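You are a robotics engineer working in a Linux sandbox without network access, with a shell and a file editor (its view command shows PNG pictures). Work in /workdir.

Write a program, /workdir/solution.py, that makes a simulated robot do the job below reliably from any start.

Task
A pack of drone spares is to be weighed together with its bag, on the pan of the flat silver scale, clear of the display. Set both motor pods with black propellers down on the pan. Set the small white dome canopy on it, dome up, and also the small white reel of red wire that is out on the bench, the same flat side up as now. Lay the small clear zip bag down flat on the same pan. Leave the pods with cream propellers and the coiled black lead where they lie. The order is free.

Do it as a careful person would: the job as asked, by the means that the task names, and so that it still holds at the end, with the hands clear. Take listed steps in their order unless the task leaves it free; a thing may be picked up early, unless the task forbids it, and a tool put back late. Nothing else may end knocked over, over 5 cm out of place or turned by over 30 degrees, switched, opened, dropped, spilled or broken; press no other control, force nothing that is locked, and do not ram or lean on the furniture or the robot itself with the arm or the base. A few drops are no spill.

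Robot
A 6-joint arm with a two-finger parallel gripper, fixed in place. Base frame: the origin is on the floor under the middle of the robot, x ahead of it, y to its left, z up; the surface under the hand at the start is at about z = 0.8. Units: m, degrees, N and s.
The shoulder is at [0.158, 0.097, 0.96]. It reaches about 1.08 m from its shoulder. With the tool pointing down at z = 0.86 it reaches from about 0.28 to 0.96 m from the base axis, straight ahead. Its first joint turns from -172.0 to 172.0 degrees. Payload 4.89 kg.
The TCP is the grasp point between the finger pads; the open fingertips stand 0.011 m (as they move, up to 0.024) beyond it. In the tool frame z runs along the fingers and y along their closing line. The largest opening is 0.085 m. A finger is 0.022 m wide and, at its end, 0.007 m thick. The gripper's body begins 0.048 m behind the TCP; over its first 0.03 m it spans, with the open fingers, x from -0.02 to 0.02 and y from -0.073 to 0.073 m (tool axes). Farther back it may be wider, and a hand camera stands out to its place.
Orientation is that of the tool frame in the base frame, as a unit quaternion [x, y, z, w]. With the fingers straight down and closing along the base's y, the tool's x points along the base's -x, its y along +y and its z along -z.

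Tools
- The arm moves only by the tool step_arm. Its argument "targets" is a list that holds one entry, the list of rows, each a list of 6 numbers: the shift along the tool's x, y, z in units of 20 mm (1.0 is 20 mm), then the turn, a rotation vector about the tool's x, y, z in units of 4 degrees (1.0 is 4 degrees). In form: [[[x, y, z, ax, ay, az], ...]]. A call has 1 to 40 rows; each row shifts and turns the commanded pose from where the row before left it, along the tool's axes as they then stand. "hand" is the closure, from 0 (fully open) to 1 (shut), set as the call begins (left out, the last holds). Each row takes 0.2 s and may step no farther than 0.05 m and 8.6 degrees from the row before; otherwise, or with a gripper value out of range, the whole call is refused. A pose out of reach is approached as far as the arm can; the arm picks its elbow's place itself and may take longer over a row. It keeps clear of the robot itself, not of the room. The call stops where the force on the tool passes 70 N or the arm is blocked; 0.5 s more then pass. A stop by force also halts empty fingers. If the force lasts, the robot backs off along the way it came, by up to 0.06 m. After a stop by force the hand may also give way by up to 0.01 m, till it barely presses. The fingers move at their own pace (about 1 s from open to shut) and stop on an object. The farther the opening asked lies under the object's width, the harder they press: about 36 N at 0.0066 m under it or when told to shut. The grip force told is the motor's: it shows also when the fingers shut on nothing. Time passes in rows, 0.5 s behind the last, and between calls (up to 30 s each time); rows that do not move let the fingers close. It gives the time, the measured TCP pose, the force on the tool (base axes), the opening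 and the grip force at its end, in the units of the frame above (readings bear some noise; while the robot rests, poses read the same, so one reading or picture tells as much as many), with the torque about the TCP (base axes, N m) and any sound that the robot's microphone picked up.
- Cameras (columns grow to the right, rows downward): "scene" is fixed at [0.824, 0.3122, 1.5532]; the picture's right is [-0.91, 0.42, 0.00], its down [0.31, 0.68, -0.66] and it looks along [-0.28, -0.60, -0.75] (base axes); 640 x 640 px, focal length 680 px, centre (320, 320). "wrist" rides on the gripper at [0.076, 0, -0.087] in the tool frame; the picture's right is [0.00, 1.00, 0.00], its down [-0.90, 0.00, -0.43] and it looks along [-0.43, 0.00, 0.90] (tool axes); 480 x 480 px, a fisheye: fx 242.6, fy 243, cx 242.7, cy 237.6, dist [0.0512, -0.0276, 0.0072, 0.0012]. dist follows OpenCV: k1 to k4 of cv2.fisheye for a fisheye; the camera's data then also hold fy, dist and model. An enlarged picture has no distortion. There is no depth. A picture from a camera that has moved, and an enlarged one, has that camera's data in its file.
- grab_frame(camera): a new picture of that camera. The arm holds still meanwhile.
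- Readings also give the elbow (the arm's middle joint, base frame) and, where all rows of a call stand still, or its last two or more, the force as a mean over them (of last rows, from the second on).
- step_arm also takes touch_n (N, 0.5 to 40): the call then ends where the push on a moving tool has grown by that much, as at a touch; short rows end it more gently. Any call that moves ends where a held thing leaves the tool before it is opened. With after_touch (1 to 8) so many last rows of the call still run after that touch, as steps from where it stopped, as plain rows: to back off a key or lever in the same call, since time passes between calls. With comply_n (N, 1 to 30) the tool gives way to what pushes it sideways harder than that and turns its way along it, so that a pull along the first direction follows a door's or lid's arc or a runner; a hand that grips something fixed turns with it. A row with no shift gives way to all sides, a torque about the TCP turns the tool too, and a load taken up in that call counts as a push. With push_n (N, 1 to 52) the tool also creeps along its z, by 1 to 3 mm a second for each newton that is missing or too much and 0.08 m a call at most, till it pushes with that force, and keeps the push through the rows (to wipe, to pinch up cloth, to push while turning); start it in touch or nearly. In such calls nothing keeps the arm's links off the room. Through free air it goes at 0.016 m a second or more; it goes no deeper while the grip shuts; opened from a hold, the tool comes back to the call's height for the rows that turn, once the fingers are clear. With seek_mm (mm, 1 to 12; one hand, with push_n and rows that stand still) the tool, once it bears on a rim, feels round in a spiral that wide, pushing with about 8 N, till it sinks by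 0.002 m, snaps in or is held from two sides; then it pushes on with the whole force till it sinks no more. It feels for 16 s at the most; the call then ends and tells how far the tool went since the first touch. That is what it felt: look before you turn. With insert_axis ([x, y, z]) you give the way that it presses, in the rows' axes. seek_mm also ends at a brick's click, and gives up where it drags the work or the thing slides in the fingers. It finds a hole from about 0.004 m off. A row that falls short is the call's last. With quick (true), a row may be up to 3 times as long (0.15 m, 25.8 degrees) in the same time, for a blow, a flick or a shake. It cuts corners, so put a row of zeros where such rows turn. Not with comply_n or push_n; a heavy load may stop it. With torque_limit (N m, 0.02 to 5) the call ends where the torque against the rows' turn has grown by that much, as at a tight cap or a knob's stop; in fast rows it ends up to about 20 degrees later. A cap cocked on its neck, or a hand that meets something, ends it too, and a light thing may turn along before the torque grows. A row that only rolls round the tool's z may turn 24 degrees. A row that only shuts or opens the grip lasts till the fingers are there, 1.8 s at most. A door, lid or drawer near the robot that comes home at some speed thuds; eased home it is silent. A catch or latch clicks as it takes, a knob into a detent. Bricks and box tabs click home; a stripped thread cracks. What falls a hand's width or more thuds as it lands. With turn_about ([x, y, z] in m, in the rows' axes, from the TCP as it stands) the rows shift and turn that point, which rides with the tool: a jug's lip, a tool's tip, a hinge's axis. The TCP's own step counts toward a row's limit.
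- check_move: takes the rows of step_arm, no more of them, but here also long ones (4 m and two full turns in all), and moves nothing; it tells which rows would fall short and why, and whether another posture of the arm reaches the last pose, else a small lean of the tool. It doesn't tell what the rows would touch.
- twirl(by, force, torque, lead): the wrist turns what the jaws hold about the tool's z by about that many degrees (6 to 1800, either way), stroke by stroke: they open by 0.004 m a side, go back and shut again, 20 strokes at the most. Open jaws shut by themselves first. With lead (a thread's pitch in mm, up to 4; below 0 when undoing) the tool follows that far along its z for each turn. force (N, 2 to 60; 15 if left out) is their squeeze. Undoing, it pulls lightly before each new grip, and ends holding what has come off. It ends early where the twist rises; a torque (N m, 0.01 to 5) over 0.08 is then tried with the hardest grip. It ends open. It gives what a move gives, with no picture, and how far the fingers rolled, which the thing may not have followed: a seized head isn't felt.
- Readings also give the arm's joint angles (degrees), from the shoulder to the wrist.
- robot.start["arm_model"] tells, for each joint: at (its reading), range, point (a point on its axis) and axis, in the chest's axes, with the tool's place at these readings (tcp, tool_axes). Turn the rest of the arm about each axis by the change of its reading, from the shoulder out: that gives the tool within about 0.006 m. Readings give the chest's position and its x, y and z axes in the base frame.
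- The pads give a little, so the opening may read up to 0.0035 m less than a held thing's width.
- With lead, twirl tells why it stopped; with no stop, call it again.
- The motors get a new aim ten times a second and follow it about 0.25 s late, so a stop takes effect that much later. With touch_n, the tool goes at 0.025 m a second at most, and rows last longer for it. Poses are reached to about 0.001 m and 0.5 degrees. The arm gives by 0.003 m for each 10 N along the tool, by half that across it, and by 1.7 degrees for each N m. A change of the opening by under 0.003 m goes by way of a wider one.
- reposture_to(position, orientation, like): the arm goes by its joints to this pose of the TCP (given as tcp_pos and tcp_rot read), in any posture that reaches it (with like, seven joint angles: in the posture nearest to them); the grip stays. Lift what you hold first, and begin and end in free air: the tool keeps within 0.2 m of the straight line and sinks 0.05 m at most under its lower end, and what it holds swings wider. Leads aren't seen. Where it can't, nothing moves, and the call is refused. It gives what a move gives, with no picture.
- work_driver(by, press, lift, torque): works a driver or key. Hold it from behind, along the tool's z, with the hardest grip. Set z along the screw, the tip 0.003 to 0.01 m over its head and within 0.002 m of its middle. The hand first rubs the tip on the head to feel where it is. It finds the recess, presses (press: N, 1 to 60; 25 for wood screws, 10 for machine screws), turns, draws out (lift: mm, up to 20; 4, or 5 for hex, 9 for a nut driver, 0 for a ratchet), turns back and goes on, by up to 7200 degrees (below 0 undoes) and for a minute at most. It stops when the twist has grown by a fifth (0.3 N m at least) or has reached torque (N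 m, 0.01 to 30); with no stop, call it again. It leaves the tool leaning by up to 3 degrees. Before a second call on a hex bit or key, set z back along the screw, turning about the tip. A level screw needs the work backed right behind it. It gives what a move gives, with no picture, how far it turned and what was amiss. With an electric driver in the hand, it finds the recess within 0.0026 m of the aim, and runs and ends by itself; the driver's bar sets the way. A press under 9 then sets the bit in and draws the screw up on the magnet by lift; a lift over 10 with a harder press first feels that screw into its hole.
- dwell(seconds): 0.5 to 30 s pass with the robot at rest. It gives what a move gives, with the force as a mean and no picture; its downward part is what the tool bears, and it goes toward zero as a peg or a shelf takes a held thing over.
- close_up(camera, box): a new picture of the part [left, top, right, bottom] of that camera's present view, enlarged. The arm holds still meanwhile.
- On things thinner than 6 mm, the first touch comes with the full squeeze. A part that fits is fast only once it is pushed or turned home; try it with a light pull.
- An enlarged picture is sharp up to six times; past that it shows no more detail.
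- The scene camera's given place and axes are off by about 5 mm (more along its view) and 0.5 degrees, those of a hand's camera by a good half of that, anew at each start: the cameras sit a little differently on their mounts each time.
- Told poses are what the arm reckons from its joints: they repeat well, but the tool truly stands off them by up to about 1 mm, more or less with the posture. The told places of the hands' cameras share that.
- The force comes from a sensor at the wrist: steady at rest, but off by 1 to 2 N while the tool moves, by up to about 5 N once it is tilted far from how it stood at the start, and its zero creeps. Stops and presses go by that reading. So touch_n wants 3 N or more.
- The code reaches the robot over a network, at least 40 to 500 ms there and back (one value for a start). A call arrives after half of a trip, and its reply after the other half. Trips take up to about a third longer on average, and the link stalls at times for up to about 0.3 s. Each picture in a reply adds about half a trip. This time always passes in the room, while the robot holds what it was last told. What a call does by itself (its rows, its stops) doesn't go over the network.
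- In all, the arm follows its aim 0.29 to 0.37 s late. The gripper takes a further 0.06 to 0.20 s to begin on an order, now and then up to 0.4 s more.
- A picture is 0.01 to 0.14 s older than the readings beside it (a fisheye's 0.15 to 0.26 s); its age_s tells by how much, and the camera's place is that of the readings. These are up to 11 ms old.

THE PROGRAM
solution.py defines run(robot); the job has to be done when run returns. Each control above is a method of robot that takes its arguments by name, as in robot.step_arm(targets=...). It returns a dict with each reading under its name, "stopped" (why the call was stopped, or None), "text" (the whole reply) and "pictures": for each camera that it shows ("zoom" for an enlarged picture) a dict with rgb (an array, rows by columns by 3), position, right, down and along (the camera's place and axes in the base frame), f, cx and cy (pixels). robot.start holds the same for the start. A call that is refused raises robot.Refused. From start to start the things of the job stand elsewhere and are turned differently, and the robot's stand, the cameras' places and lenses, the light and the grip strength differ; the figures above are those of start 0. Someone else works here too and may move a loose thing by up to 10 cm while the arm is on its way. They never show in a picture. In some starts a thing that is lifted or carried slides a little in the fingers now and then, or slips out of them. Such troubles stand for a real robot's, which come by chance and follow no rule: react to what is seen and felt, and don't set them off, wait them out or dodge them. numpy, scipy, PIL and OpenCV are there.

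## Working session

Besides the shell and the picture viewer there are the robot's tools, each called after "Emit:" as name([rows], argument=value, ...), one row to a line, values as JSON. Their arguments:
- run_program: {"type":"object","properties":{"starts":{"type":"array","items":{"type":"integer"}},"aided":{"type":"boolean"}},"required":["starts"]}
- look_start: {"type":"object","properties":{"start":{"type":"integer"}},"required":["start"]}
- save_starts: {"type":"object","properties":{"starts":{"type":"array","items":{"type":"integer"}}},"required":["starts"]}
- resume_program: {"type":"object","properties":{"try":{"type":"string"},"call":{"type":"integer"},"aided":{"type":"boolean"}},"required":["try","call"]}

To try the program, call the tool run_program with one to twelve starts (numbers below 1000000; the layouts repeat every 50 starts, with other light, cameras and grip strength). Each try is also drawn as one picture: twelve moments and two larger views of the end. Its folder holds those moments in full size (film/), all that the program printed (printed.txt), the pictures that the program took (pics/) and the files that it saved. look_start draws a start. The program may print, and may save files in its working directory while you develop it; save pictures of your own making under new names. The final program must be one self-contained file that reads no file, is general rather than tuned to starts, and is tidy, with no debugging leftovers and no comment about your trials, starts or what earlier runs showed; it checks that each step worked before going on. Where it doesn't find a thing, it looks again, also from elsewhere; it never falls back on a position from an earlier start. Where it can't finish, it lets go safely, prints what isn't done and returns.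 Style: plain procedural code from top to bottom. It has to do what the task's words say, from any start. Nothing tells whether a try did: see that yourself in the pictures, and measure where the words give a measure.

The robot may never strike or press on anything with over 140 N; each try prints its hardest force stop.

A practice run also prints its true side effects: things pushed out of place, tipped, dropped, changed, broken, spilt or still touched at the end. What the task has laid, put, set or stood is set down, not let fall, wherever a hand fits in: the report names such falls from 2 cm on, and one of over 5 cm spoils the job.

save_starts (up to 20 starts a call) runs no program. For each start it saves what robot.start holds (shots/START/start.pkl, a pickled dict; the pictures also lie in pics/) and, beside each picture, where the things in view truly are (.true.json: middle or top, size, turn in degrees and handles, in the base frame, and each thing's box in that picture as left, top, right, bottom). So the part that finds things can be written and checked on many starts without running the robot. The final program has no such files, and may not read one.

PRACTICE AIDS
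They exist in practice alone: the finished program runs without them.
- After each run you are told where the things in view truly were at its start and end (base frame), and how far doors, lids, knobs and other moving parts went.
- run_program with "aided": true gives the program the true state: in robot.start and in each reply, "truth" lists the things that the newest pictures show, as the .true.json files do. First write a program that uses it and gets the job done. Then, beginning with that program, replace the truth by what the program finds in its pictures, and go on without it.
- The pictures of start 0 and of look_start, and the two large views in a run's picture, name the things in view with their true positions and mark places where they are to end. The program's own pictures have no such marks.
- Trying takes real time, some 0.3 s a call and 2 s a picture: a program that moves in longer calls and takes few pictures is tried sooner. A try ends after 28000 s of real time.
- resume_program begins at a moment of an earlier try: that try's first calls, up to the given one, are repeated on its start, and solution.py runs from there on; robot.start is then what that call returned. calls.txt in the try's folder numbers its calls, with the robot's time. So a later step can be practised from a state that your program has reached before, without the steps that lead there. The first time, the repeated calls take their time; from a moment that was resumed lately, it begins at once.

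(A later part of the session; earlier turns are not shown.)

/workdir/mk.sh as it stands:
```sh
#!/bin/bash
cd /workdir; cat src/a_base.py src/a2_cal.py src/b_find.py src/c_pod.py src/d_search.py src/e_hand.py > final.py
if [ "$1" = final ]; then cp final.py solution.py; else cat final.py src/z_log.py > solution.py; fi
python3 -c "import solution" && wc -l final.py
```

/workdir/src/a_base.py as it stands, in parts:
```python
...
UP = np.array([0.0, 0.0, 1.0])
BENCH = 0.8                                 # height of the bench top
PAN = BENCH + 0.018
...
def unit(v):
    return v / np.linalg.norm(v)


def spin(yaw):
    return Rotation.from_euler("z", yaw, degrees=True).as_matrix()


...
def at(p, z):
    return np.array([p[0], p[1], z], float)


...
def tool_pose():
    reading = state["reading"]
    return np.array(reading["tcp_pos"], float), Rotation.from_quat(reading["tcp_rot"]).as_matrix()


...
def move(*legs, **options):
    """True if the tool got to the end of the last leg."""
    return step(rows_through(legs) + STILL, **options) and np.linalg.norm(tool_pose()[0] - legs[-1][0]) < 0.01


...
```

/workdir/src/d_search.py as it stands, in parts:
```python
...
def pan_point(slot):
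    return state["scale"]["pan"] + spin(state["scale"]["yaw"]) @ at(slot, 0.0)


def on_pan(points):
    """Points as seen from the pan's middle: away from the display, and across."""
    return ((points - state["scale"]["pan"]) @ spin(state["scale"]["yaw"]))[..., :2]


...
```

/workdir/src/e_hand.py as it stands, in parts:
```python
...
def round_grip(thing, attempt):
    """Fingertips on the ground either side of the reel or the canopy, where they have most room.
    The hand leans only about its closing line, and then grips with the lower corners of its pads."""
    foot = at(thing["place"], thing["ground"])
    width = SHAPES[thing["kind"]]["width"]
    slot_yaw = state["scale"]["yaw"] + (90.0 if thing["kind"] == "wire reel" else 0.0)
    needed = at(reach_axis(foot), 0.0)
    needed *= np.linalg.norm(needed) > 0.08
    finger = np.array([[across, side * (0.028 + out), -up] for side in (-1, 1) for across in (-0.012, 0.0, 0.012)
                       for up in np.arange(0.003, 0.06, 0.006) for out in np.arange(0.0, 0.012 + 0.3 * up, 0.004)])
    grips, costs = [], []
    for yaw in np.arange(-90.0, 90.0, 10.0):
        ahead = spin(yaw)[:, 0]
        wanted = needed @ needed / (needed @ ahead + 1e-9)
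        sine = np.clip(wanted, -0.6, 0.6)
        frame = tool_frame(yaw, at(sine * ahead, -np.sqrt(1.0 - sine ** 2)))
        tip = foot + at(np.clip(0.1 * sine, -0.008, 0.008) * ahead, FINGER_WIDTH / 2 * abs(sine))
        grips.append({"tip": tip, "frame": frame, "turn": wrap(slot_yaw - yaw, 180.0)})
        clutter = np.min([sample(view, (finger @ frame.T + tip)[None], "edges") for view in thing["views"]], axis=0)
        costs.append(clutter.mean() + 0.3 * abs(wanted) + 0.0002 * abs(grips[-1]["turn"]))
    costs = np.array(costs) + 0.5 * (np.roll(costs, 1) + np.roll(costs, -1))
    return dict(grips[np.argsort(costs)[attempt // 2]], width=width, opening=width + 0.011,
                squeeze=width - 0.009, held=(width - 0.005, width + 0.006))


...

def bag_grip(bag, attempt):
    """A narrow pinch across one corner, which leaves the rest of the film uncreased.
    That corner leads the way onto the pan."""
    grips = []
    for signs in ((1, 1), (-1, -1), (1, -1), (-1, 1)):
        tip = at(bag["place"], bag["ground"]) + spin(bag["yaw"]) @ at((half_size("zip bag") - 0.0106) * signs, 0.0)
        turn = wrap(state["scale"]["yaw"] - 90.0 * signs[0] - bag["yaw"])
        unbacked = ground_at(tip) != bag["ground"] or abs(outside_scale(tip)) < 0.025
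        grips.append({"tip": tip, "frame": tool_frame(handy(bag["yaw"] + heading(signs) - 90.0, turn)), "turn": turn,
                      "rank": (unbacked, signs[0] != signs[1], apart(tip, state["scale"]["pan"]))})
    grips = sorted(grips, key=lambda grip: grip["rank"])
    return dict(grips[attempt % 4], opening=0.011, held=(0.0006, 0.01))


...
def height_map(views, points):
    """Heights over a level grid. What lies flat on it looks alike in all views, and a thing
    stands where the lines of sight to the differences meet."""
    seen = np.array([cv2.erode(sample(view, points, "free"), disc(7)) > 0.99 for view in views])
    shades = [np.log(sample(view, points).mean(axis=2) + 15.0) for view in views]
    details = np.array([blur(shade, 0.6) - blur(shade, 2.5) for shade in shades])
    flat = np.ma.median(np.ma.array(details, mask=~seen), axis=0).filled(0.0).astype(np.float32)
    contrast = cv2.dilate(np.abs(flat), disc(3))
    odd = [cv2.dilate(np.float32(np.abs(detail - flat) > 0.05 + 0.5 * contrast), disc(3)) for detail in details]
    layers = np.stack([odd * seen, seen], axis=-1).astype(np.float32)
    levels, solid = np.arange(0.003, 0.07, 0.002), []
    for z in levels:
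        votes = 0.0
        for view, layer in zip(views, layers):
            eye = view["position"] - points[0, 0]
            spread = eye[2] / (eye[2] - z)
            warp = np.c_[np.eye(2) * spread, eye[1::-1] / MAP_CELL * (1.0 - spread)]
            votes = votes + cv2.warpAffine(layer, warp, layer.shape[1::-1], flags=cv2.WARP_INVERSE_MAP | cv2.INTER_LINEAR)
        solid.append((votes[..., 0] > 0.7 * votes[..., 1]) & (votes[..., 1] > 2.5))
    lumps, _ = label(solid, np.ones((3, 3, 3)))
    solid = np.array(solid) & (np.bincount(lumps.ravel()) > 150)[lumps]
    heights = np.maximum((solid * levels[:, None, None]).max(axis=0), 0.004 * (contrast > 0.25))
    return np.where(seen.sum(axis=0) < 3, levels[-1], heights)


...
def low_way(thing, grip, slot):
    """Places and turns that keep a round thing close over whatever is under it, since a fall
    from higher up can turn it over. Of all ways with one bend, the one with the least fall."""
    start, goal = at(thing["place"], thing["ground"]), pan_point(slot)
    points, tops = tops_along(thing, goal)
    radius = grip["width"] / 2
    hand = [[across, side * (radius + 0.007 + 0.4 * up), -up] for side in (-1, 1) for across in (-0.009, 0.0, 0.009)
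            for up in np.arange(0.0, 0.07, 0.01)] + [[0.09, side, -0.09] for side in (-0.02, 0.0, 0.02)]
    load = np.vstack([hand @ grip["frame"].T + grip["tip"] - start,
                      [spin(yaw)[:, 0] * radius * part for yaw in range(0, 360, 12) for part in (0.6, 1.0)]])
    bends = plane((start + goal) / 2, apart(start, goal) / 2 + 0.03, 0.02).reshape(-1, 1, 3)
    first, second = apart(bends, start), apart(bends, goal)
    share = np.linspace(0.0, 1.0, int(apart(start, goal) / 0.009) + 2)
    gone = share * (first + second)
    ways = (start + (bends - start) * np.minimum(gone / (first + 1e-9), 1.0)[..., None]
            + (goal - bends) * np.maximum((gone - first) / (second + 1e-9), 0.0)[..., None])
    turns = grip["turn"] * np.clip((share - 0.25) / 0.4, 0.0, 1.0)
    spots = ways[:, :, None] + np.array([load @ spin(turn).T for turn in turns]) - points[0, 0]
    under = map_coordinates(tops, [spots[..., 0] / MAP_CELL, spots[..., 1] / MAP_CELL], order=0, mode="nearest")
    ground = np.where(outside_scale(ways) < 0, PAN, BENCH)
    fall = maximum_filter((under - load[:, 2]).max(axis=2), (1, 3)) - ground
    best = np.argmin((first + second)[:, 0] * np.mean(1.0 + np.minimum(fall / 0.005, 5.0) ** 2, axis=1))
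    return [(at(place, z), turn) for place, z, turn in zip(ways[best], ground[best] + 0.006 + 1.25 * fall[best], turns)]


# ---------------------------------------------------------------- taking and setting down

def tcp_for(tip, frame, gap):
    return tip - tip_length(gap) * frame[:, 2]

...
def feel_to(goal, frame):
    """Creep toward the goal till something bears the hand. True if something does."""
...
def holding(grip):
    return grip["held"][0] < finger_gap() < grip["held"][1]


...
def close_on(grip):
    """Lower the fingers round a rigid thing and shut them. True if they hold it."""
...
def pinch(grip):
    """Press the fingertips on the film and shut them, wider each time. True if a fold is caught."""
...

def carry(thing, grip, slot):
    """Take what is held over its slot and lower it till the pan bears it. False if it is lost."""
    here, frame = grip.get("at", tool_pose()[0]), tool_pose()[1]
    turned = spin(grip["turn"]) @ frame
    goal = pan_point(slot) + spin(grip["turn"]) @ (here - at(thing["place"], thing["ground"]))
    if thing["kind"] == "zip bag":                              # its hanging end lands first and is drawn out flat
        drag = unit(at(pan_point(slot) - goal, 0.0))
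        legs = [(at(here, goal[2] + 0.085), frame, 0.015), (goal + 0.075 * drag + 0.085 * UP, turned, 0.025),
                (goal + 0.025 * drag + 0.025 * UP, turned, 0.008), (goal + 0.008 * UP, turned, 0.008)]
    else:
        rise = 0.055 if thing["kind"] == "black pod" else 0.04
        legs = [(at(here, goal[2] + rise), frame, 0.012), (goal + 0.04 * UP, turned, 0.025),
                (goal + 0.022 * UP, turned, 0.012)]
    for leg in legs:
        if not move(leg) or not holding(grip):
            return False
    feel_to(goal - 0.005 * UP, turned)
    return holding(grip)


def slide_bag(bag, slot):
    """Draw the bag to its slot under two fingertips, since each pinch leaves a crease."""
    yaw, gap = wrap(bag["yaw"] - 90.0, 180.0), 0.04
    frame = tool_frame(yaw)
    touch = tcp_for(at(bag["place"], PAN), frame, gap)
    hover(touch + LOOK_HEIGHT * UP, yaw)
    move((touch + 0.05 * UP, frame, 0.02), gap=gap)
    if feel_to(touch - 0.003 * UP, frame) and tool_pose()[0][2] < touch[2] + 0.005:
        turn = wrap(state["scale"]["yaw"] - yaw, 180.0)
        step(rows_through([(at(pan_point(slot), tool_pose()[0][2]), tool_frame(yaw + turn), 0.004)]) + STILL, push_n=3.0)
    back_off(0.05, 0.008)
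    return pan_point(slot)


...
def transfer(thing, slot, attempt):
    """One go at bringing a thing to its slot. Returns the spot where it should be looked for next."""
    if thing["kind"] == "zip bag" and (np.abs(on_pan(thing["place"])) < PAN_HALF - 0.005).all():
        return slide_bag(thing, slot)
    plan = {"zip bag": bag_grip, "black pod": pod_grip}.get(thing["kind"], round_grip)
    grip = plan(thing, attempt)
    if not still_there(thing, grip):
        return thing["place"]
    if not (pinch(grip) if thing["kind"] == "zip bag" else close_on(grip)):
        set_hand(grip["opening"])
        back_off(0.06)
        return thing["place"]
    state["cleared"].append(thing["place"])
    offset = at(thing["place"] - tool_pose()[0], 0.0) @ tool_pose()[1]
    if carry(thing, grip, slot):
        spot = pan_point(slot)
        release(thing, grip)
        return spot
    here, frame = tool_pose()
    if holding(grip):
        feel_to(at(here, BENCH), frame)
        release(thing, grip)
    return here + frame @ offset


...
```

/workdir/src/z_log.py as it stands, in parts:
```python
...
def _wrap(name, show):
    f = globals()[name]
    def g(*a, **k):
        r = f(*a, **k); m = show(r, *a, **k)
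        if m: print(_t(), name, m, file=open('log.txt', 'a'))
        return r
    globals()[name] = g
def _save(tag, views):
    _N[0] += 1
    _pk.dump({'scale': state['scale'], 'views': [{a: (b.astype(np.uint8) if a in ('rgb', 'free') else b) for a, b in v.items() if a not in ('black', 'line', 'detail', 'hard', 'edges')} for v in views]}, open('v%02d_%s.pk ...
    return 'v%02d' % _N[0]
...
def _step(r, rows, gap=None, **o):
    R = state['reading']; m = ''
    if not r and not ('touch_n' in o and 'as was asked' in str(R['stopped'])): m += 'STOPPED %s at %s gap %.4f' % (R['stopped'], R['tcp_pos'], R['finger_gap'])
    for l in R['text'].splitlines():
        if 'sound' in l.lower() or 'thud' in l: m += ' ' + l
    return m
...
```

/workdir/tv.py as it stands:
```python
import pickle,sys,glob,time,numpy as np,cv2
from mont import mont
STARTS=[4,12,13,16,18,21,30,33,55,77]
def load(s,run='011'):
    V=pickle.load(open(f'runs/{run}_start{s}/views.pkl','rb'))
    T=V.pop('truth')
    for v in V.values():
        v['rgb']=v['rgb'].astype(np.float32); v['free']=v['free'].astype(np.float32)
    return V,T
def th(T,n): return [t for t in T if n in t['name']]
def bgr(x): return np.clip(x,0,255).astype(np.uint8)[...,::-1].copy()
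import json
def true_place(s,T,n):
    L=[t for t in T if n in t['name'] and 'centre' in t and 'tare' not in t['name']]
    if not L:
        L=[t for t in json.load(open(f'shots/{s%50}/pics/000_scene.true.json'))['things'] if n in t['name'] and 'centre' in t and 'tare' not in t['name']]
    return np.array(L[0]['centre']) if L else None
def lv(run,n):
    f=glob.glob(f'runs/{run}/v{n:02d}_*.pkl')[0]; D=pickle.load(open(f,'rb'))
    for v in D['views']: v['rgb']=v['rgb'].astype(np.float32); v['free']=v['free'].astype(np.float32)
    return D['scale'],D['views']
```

```bash
cd /workdir && cp -r src src_bak_1803 && python3 - <<'EOF'
import re
p='src/e_hand.py'; s=open(p).read()

# unseen cells are only middling tall
s=s.replace("""    return np.where(seen.sum(axis=0) < 3, levels[-1], heights)
""","""    return np.where(seen.sum(axis=0) < 3, 0.018, heights)
""")
s=s.replace("""+ [[0.09, side, -0.09] for side in (-0.02, 0.0, 0.02)]""","""+ [[0.088, side, -0.095] for side in (-0.02, 0.0, 0.02)]""")
s=s.replace("""0.0002 * abs(grips[-1]["turn"])""","""0.0005 * abs(grips[-1]["turn"])""")

s=s.replace('''def bag_grip(bag, attempt):
    """A narrow pinch across one corner, which leaves the rest of the film uncreased.
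    That corner leads the way onto the pan."""
    grips = []
''','''def bag_grip(bag, attempt):
    """A narrow pinch across one corner, which leaves the rest of the film uncreased.
    That corner leads the way onto the pan."""
    side = np.copysign(90.0, on_pan(bag["place"])[1])
    grips = []
''').replace('''state["scale"]["yaw"] - 90.0 * signs[0] - bag["yaw"]''','''state["scale"]["yaw"] - side * signs[0] - bag["yaw"]''')

s=s.replace('''

# ---------------------------------------------------------------- taking and setting down
''','''

def bag_way(bag, grip, slot):
    """Places and turns that trail the bag behind its lifted corner and draw it out flat on the pan."""
    goal, turn = pan_point(slot), grip["turn"]
    trail = spin(turn) @ at(bag["place"] - grip["tip"], 0.0)
    run_in = unit(trail) * np.clip((grip["tip"] + trail - goal) @ unit(trail) - 0.02, 0.05, 0.11)
    return [(at(bag["place"], PAN + 0.04), 0.0), (goal + run_in + 0.04 * UP, turn),
            (goal + 0.02 * unit(trail) + 0.025 * UP, turn), (goal + 0.008 * UP, turn)]


def pod_way(pod, grip, slot):
    """Places and turns that lift a pod clear of its neighbours' guards."""
    goal, turn = pan_point(slot), grip["turn"]
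    return [(at(pod["place"], PAN + 0.055), 0.0), (goal + 0.04 * UP, turn), (goal + 0.022 * UP, turn)]


# ---------------------------------------------------------------- taking and setting down
''')

a=s.index('def carry('); b=s.index('def slide_bag(')
s=s[:a]+'''def carry(thing, grip, way):
    """Take what is held along its way and lower it till the pan bears it. False if it is lost or bumps."""
    here, frame = grip.get("at", tool_pose()[0]), tool_pose()[1]
    offset = here - at(thing["place"], thing["ground"])
    stride, options = (0.012, {"touch_n": 5.0}) if "width" in grip else (0.012, {})
    legs = [(place + spin(turn) @ offset, spin(turn) @ frame, stride) for place, turn in way]
    if not (move(*legs, **options) and holding(grip)):
        return False
    feel_to(at(legs[-1][0], PAN + offset[2] - 0.005), legs[-1][1])
    return holding(grip)


'''+s[b:]

s=s.replace('''    plan = {"zip bag": bag_grip, "black pod": pod_grip}.get(thing["kind"], round_grip)
    grip = plan(thing, attempt)
''','''    plan_grip, plan_way, take = {"zip bag": (bag_grip, bag_way, pinch), "black pod": (pod_grip, pod_way, close_on)
                                 }.get(thing["kind"], (round_grip, low_way, close_on))
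    grip = plan_grip(thing, attempt)
    way = plan_way(thing, grip, slot)
''').replace('''    if not (pinch(grip) if thing["kind"] == "zip bag" else close_on(grip)):''','''    if not take(grip):''').replace("if carry(thing, grip, slot):","if carry(thing, grip, way):")
open(p,'w').write(s)

p='src/z_log.py'; s=open(p).read()
s+='''
_HM = []
_wrap('height_map', lambda r, views, points: _HM.append(views))
_wrap('low_way', lambda r, thing, grip, slot: '%s %s' % (_save('way', _HM[-1]), ' '.join('%d' % round((p[2] - BENCH) * 1000) for p, _ in r)))
'''
s=s.replace("m += 'STOPPED %s at %s gap %.4f' % (R['stopped'], R['tcp_pos'], R['finger_gap'])","m += 'STOPPED %s at %s gap %.4f' % (R['stopped'], R['tcp_pos'], R['finger_gap'])").replace("if not r and not ('touch_n' in o and","if not r and not (o.get('touch_n') == 3.0 and")
open(p,'w').write(s)
EOF
./mk.sh && python3 t17.py 016_start4:5:c 016_start18:5:c 016_start30:5:c 016_start16:5:c 016_start4:3:r 016_start18:3:r 016_start30:3:r 016_start16:3:r
```

```text
1046 final.py
016_start4:5:c 3.2s 0 0 [20, 20, 20, 20, 20, 20, 20, 20, 10, 6, 6, 6, 11, 24, 34, 34, 34, 20, 6, 10, 10, 10, 6, 6, 11, 11, 11, 11, 11, 11, 11, 11, 11, 28, 28, 28, 24, 24, 24, 24, 24, 24, 24, 24, 24]
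016_start18:5:c 2.8s 0 0 [6, 6, 6, 6, 6, 6, 9, 9, 9, 7, 7, 7, 6, 6, 6, 6, 6, 6, 6, 6, 6, 6, 6, 6, 10, 10, 10, 6, 28, 28, 28, 24, 24, 24, 24, 24, 24, 24, 24, 24]
016_start30:5:c 1.1s 0 0 [6, 6, 28, 28, 28, 28, 24, 24, 24, 24, 24, 24, 24, 24, 24, 24, 24, 24]
016_start16:5:c 1.9s -70 70 [6, 6, 6, 6, 6, 6, 11, 11, 11, 11, 11, 11, 11, 11, 11, 11, 11, 28, 28, 28, 24, 24, 24, 24, 24, 24, 24, 24, 24]
016_start4:3:r 1.0s 70 20 [10, 10, 6, 6, 6, 6, 6, 6, 28, 28, 24, 24, 24]
016_start18:3:r 1.2s 70 20 [15, 15, 6, 6, 6, 6, 6, 6, 6, 6, 6, 6, 6, 6, 28, 28, 28, 24, 24, 24, 24, 24]
016_start30:3:r 2.4s -80 -10 [17, 17, 6, 6, 6, 6, 6, 6, 6, 6, 6, 6, 6, 6, 6, 6, 6, 6, 6, 6, 6, 6, 6, 6, 6, 28, 28, 28, 24, 24, 24, 24, 24]
016_start16:3:r 0.9s 70 20 [6, 6, 6, 6, 6, 6, 6, 6, 6, 6, 6, 28, 28, 28, 24, 24, 24, 24]
```

Emit:
run_program(starts=[5,13,4,18,30,7,8,9], aided=true)

```text
start 5: the program ran to its end; ended at 603 s after 295 calls; force stops 0; side effects: none; picture: runs/017_start5/film.png
truly, at the start (base frame, m): black anticlockwise motor pod middle [0.892, -0.076, 0.818], turned 178.0 degrees; bench scale pan top [0.628, -0.25, 0.818], turned -90.0 degrees; black anticlockwise motor pod middle [0.839, -0.034, 0.821], turned 87.0 degrees; drone canopy middle [0.868, -0.139, 0.809], turned -90.0 degrees; wire reel middle [0.505, -0.507, 0.811], turned 0.0 degrees; zip bag middle [0.617, -0.066, 0.804], its own corners [[0.572, -0.033, 0.805], [0.566, -0.091, 0.806], [0.66, -0.1, 0.804], [0.665, -0.042, 0.805]], 100% lying open; arm card middle [0.747, 0.034, 0.804], turned 177.0 degrees
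truly, at the end (base frame, m): black anticlockwise motor pod middle [0.677, -0.292, 0.836], turned -86.0 degrees; bench scale pan top [0.628, -0.25, 0.818], turned -90.0 degrees; black anticlockwise motor pod middle [0.674, -0.223, 0.839], turned 51.0 degrees; drone canopy middle [0.646, -0.25, 0.827], turned -36.0 degrees; wire reel middle [0.582, -0.301, 0.829], turned 8.0 degrees; zip bag middle [0.589, -0.223, 0.825], its own corners [[0.564, -0.273, 0.827], [0.616, -0.265, 0.831], [0.617, -0.177, 0.819], [0.558, -0.179, 0.823]], 96% lying open; bench scale tare button middle [0.524, -0.305, 0.819], slid to -0.0 (shut 0.0, open 0.002); bench scale middle [0.61, -0.25, 0.809], turned -90.0 degrees; propeller middle [0.691, -0.211, 0.823], turned to -0.1 degrees (shut 0.0, open 360.0); propeller middle [0.693, -0.283, 0.823], turned to 0.1 degrees (shut 0.0, open 360.0); arm card middle [0.782, -0.224, 0.801], turned -88.0 degrees; charging lead middle [0.757, -0.08, 0.801]; USB plug middle [0.768, -0.076, 0.803], turned -124.0 degrees
truly, parts that move: bench scale tare button slides from 0 (shut) to 2 (open) mm: -0 at the start, -0 to -0 on the way, -0 at the end; guide cover turns from 0 (shut) to 178 (open) degrees: -0 at the start, -0 to -0 on the way, -0 at the end; propeller turns from 0 (shut) to 360 (open) degrees: 1.3 at the start, 0 to 1.3 on the way, 0.1 at the end; propeller turns from 0 (shut) to 360 (open) degrees: 0 at the start, 0 to 0 on the way, 0 at the end; propeller turns from 0 (shut) to 360 (open) degrees: 1.3 at the start, 1.3 to 1.3 on the way, 1.3 at the end; propeller turns from 0 (shut) to 360 (open) degrees: 0 at the start, 0 to 0 on the way, 0 at the end; throttle dial turns from 0 (shut) to 120 (open) degrees: 0 at the start, 0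 to 0 on the way, 0 at the end; charger mode slider slides from 0 (shut) to 32 (open) mm: 0 at the start, 0 to 0 on the way, 0 at the end
All five things are on the pan.

start 13: the simulator could not run this start; take another

start 4: the simulator could not run this start; take another

start 18: the program ran to its end; ended at 459 s after 253 calls; force stops 0; side effects: none; picture: runs/017_start18/film.png
truly, at the start (base frame, m): black anticlockwise motor pod middle [0.842, -0.076, 0.818], turned 178.0 degrees; bench scale pan top [0.578, -0.25, 0.818], turned -90.0 degrees; black anticlockwise motor pod middle [0.789, -0.034, 0.821], turned 87.0 degrees; drone canopy middle [0.918, -0.122, 0.809], turned 86.0 degrees; wire reel middle [0.585, -0.476, 0.811], turned -32.0 degrees; zip bag middle [0.567, -0.066, 0.804], its own corners [[0.522, -0.033, 0.805], [0.516, -0.091, 0.806], [0.61, -0.1, 0.804], [0.615, -0.042, 0.805]], 100% lying open; bench scale tare button middle [0.474, -0.305, 0.819], slid to -0.0 (shut 0.0, open 0.002); bench scale middle [0.56, -0.25, 0.809], turned -90.0 degrees
truly, at the end (base frame, m): black anticlockwise motor pod middle [0.621, -0.297, 0.836], turned -86.0 degrees; bench scale pan top [0.578, -0.25, 0.818], turned -90.0 degrees; black anticlockwise motor pod middle [0.623, -0.222, 0.839], turned 51.0 degrees; drone canopy middle [0.594, -0.252, 0.827], turned 85.0 degrees; wire reel middle [0.533, -0.301, 0.829], turned -2.0 degrees; zip bag middle [0.534, -0.229, 0.824], its own corners [[0.512, -0.281, 0.826], [0.564, -0.269, 0.829], [0.558, -0.181, 0.819], [0.5, -0.187, 0.825]], 97% lying open; bench scale tare button middle [0.474, -0.305, 0.819], slid to -0.0 (shut 0.0, open 0.002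); bench scale middle [0.56, -0.25, 0.809], turned -90.0 degrees; propeller middle [0.638, -0.289, 0.823], turned to 1.5 degrees (shut 0.0, open 360.0); propeller middle [0.64, -0.21, 0.823], turned to -0.5 degrees (shut 0.0, open 360.0); arm card middle [0.732, -0.224, 0.801], turned -88.0 degrees; micro plug middle [0.678, -0.094, 0.802], turned -93.0 degrees; charging lead middle [0.707, -0.08, 0.801]; USB plug middle [0.718, -0.076, 0.803], turned -124.0 degrees; throttle dial middle [0.8, -0.42, 0.852], turned to 0.0 degrees (shut 0.0, open 120.0); white clockwise motor pod middle [0.778, -0.098, 0.816], turned -63.0 degrees
truly, parts that move: bench scale tare button slides from 0 (shut) to 2 (open) mm: -0 at the start, -0 to -0 on the way, -0 at the end; guide cover turns from 0 (shut) to 178 (open) degrees: -0 at the start, -0 to -0 on the way, -0 at the end; propeller turns from 0 (shut) to 360 (open) degrees: 0 at the start, 0 to 0 on the way, 0 at the end; propeller turns from 0 (shut) to 360 (open) degrees: 1.3 at the start, 1.3 to 1.3 on the way, 1.3 at the end; propeller turns from 0 (shut) to 360 (open) degrees: 0 at the start, 0 to 0 on the way, 0 at the end; throttle dial turns from 0 (shut) to 120 (open) degrees: 0 at the start, 0 to 0 on the way, 0 at the end; charger mode slider slides from 0 (shut) to 32 (open) mm: 0 at the start, 0 to 0 on the way, 0 at the end; charger start key slides from 0 (shut) to 2 (open) mm: -0 at the start, -0 to -0 on the way, -0 at the end
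All five things are on the pan.

start 30: the program ran to its end; ended at 873 s after 382 calls; force stops 0; side effects: none; picture: runs/017_start30/film.png
truly, at the start (base frame, m): black anticlockwise motor pod middle [0.942, -0.126, 0.818], turned 178.0 degrees; bench scale pan top [0.678, -0.3, 0.818], turned -90.0 degrees; black anticlockwise motor pod middle [0.889, -0.084, 0.821], turned 87.0 degrees; drone canopy middle [0.744, -0.158, 0.809], turned -162.0 degrees; wire reel middle [0.646, -0.633, 0.811], turned 11.0 degrees; zip bag middle [0.666, -0.117, 0.804], its own corners [[0.622, -0.083, 0.805], [0.616, -0.141, 0.806], [0.71, -0.15, 0.804], [0.715, -0.092, 0.805]], 100% lying open; bench scale tare button middle [0.574, -0.355, 0.819], slid to -0.0 (shut 0.0, open 0.002); bench scale middle [0.66, -0.3, 0.809], turned -90.0 degrees; arm card middle [0.831, -0.275, 0.801], turned -88.0 degrees; charging lead middle [0.807, -0.13, 0.801]; USB plug middle [0.818, -0.126, 0.803], turned -124.0 degrees; white clockwise motor pod middle [0.878, -0.148, 0.816], turned -63.0 degrees
truly, at the end (base frame, m): black anticlockwise motor pod middle [0.723, -0.347, 0.836], turned -86.0 degrees; bench scale pan top [0.678, -0.3, 0.818], turned -90.0 degrees; black anticlockwise motor pod middle [0.723, -0.271, 0.839], turned 51.0 degrees; drone canopy middle [0.696, -0.301, 0.827], turned -161.0 degrees; wire reel middle [0.633, -0.351, 0.829], turned 0.0 degrees; zip bag middle [0.638, -0.278, 0.825], its own corners [[0.614, -0.329, 0.828], [0.666, -0.319, 0.833], [0.664, -0.231, 0.819], [0.606, -0.235, 0.823]], 96% lying open; bench scale tare button middle [0.574, -0.355, 0.819], slid to -0.0 (shut 0.0, open 0.002); bench scale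 middle [0.66, -0.3, 0.809], turned -90.0 degrees; propeller middle [0.74, -0.259, 0.823], turned to -0.3 degrees (shut 0.0, open 360.0); propeller middle [0.739, -0.339, 0.823], turned to 2.1 degrees (shut 0.0, open 360.0); charging lead middle [0.807, -0.13, 0.801]; arm card middle [0.831, -0.275, 0.801], turned -88.0 degrees
truly, parts that move: bench scale tare button slides from 0 (shut) to 2 (open) mm: -0 at the start, -0 to -0 on the way, -0 at the end; guide cover turns from 0 (shut) to 178 (open) degrees: -0 at the start, -0 to -0 on the way, -0 at the end; propeller turns from 0 (shut) to 360 (open) degrees: 1.3 at the start, 0 to 2.1 on the way, 2.1 at the end; propeller turns from 0 (shut) to 360 (open) degrees: 1.3 at the start, 1.3 to 1.5 on the way, 1.3 at the end; propeller turns from 0 (shut) to 360 (open) degrees: 0 at the start, 0 to 0 on the way, 0 at the end; throttle dial turns from 0 (shut) to 120 (open) degrees: 0 at the start, 0 to 0 on the way, 0 at the end; charger mode slider slides from 0 (shut) to 32 (open) mm: 0 at the start, 0 to 0 on the way, 0 at the end; thrust stand switch turns from 0 (shut) to 24 (open) degrees: 0 at the start, 0 to 0 on the way, 0 at the end
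All five things are on the pan.

start 7: the program ran to its end; ended at 574 s after 245 calls; force stops 0; side effects: none; picture: runs/017_start7/film.png
truly, at the start (base frame, m): black anticlockwise motor pod middle [0.892, -0.026, 0.818], turned 178.0 degrees; bench scale pan top [0.628, -0.2, 0.818], turned -90.0 degrees; black anticlockwise motor pod middle [0.839, 0.016, 0.821], turned 87.0 degrees; drone canopy middle [0.868, -0.089, 0.809], turned -90.0 degrees; wire reel middle [0.624, -0.505, 0.811], turned -1.0 degrees; zip bag middle [0.617, -0.016, 0.804], its own corners [[0.572, 0.017, 0.805], [0.566, -0.041, 0.806], [0.66, -0.05, 0.804], [0.665, 0.008, 0.805]], 100% lying open; bench scale tare button middle [0.524, -0.255, 0.819], slid to -0.0 (shut 0.0, open 0.002); bench scale middle [0.61, -0.2, 0.809], turned -90.0 degrees
truly, at the end (base frame, m): black anticlockwise motor pod middle [0.671, -0.243, 0.836], turned -86.0 degrees; bench scale pan top [0.628, -0.2, 0.818], turned -90.0 degrees; black anticlockwise motor pod middle [0.674, -0.171, 0.839], turned 51.0 degrees; drone canopy middle [0.647, -0.197, 0.827], turned -20.0 degrees; wire reel middle [0.581, -0.251, 0.829], turned 9.0 degrees; zip bag middle [0.589, -0.179, 0.823], its own corners [[0.56, -0.227, 0.829], [0.612, -0.219, 0.839], [0.619, -0.134, 0.82], [0.56, -0.133, 0.82]], 95% lying open; bench scale tare button middle [0.524, -0.255, 0.819], slid to -0.0 (shut 0.0, open 0.002); bench scale middle [0.61, -0.2, 0.809], turned -90.0 degrees; propeller middle [0.688, -0.234, 0.823], turned to -0.0 degrees (shut 0.0, open 360.0); propeller middle [0.691, -0.159, 0.823], turned to -0.1 degrees (shut 0.0, open 360.0); arm card middle [0.782, -0.174,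 0.801], turned -88.0 degrees; micro plug middle [0.728, -0.044, 0.802], turned -93.0 degrees; throttle dial middle [0.85, -0.37, 0.852], turned to 0.0 degrees (shut 0.0, open 120.0)
truly, parts that move: bench scale tare button slides from 0 (shut) to 2 (open) mm: -0 at the start, -0 to -0 on the way, -0 at the end; guide cover turns from 0 (shut) to 178 (open) degrees: -0 at the start, -0 to -0 on the way, -0 at the end; propeller turns from 0 (shut) to 360 (open) degrees: 1.3 at the start, 0 to 1.3 on the way, -0 at the end; propeller turns from 0 (shut) to 360 (open) degrees: 0 at the start, 0 to 0 on the way, 0 at the end; propeller turns from 0 (shut) to 360 (open) degrees: 1.3 at the start, 1.3 to 1.3 on the way, 1.3 at the end; propeller turns from 0 (shut) to 360 (open) degrees: 0 at the start, 0 to 0 on the way, 0 at the end; propeller turns from 0 (shut) to 360 (open) degrees: 0 at the start, 0 to 0 on the way, 0 at the end; charger mode slider slides from 0 (shut) to 32 (open) mm: 0 at the start, 0 to 0 on the way, 0 at the end
All five things are on the pan.

start 8: the program ran to its end; ended at 514 s after 270 calls; force stops 0; side effects: none; picture: runs/017_start8/film.png
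truly, at the start (base frame, m): black anticlockwise motor pod middle [0.842, -0.026, 0.818], turned 178.0 degrees; bench scale pan top [0.578, -0.2, 0.818], turned -90.0 degrees; black anticlockwise motor pod middle [0.789, 0.016, 0.821], turned 87.0 degrees; drone canopy middle [0.818, -0.089, 0.809], turned -90.0 degrees; wire reel middle [0.576, -0.407, 0.811], turned 97.0 degrees; zip bag middle [0.567, -0.016, 0.804], its own corners [[0.522, 0.017, 0.805], [0.516, -0.041, 0.806], [0.61, -0.05, 0.804], [0.615, 0.008, 0.805]], 100% lying open; arm card middle [0.697, 0.084, 0.804], turned 177.0 degrees; hub power key middle [0.723, 0.273, 0.806], slid to -0.0 (shut 0.0, open 0.002)
truly, at the end (base frame, m): black anticlockwise motor pod middle [0.624, -0.245, 0.836], turned -86.0 degrees; bench scale pan top [0.578, -0.2, 0.818], turned -90.0 degrees; black anticlockwise motor pod middle [0.626, -0.17, 0.839], turned 50.0 degrees; drone canopy middle [0.598, -0.198, 0.827], turned -20.0 degrees; wire reel middle [0.533, -0.252, 0.829], turned 101.0 degrees; zip bag middle [0.541, -0.176, 0.825], its own corners [[0.521, -0.228, 0.821], [0.57, -0.211, 0.82], [0.565, -0.128, 0.824], [0.509, -0.136, 0.84]], 90% lying open; bench scale tare button middle [0.474, -0.255, 0.819], slid to -0.0 (shut 0.0, open 0.002); bench scale middle [0.56, -0.2, 0.809], turned -90.0 degrees; propeller middle [0.64, -0.236, 0.823], turned to 0.0 degrees (shut 0.0, open 360.0); propeller middle [0.643, -0.158, 0.823], turned to -0.6 degrees (shut 0.0, open 360.0); arm card middle [0.732, -0.174, 0.801], turned -88.0 degrees; micro plug middle [0.678, -0.044, 0.802], turned -93.0 degrees; throttle dial middle [0.8, -0.37, 0.852], turned to 0.0 degrees (shut 0.0, open 120.0); charging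 lead middle [0.707, -0.03, 0.801]; USB plug middle [0.718, -0.026, 0.803], turned -124.0 degrees; thrust stand middle [0.83, -0.33, 0.846], turned -90.0 degrees
truly, parts that move: hub power key slides from 0 (shut) to 2 (open) mm: -0 at the start, -0 to -0 on the way, -0 at the end; bench scale tare button slides from 0 (shut) to 2 (open) mm: -0 at the start, -0 to -0 on the way, -0 at the end; propeller turns from 0 (shut) to 360 (open) degrees: 0 at the start, 0 to 0 on the way, 0 at the end; guide cover turns from 0 (shut) to 178 (open) degrees: -0 at the start, -0 to -0 on the way, -0 at the end; propeller turns from 0 (shut) to 360 (open) degrees: 0 at the start, 0 to 0 on the way, 0 at the end; propeller turns from 0 (shut) to 360 (open) degrees: 1.3 at the start, 1.3 to 1.3 on the way, 1.3 at the end; propeller turns from 0 (shut) to 360 (open) degrees: 0 at the start, 0 to 0 on the way, 0 at the end; propeller turns from 0 (shut) to 360 (open) degrees: 0 at the start, 0 to 0 on the way, 0 at the end
All five things are on the pan.

start 9: the program ran to its end; ended at 400 s after 227 calls; force stops 0; side effects: none; picture: runs/017_start9/film.png
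truly, at the start (base frame, m): black anticlockwise motor pod middle [0.892, -0.026, 0.818], turned 178.0 degrees; bench scale pan top [0.628, -0.2, 0.818], turned -90.0 degrees; black anticlockwise motor pod middle [0.839, 0.016, 0.821], turned 87.0 degrees; drone canopy middle [0.868, -0.089, 0.809], turned -90.0 degrees; wire reel middle [0.668, -0.411, 0.811], turned -163.0 degrees; zip bag middle [0.617, -0.016, 0.804], its own corners [[0.572, 0.017, 0.805], [0.566, -0.041, 0.806], [0.66, -0.05, 0.804], [0.665, 0.008, 0.805]], 100% lying open; arm card middle [0.747, 0.084, 0.804], turned 177.0 degrees; micro plug middle [0.728, -0.044, 0.802], turned -93.0 degrees; charging lead middle [0.757, -0.03, 0.801]; USB plug middle [0.768, -0.026, 0.803], turned -124.0 degrees; bench scale middle [0.61, -0.2, 0.809], turned -90.0 degrees; guide cover middle [0.81, 0.091, 0.803], turned to -0.0 degrees (shut 0.0, open 178.0); build guide middle [0.81, 0.091, 0.802], turned -86.0 degrees; parts list middle [0.815, 0.089, 0.8], its own corners [[0.737, 0.138, 0.8], [0.744, 0.03, 0.8], [0.894, 0.041, 0.8], [0.886, 0.148, 0.8]], 100% lying open; white clockwise motor pod middle [0.828, -0.048, 0.816], turned -63.0 degrees; propeller middle [0.836, -0.027, 0.821], turned to 0.0 degrees (shut 0.0, open 360.0)
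truly, at the end (base frame, m): black anticlockwise motor pod middle [0.668, -0.245, 0.836], turned -87.0 degrees; bench scale pan top [0.628, -0.2, 0.818], turned -90.0 degrees; black anticlockwise motor pod middle [0.673, -0.173, 0.839], turned 51.0 degrees; drone canopy middle [0.644, -0.201, 0.827], turned -20.0 degrees; wire reel middle [0.58, -0.251, 0.829], turned -144.0 degrees; zip bag middle [0.584, -0.175, 0.824], its own corners [[0.56, -0.225, 0.827], [0.611, -0.216, 0.832], [0.611, -0.128, 0.819], [0.553, -0.131, 0.823]], 96% lying open; bench scale tare button middle [0.524, -0.255, 0.819], slid to -0.0 (shut 0.0, open 0.002); bench scale middle [0.61, -0.2, 0.809], turned -90.0 degrees; propeller middle [0.685, -0.237, 0.823], turned to 0.0 degrees (shut 0.0, open 360.0); propeller middle [0.69, -0.161, 0.823], turned to -0.3 degrees (shut 0.0, open 360.0); arm card middle [0.782, -0.174, 0.801], turned -88.0 degrees; micro plug middle [0.728, -0.044, 0.802], turned -93.0 degrees; throttle dial middle [0.85, -0.37, 0.852], turned to 0.0 degrees (shut 0.0, open 120.0)
truly, parts that move: guide cover turns from 0 (shut) to 178 (open) degrees: -0 at the start, -0 to -0 on the way, -0 at the end; propeller turns from 0 (shut) to 360 (open) degrees: 0 at the start, 0 to 1.3 on the way, 0 at the end; bench scale tare button slides from 0 (shut) to 2 (open) mm: -0 at the start, -0 to -0 on the way, -0 at the end; propeller turns from 0 (shut) to 360 (open) degrees: 0 at the start, 0 to 0 on the way, 0 at the end; propeller turns from 0 (shut) to 360 (open) degrees: 1.3 at the start, 1.3 to 1.4 on the way, 1.4 at the end; propeller turns from 0 (shut) to 360 (open) degrees: 0 at the start, 0 to 0 on the way, 0 at the end; propeller turns from 0 (shut) to 360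 (open) degrees: 0 at the start, 0 to 0 on the way, 0 at the end; charger mode slider slides from 0 (shut) to 32 (open) mm: 0 at the start, 0 to 0 on the way, 0 at the end
All five things are on the pan.
```

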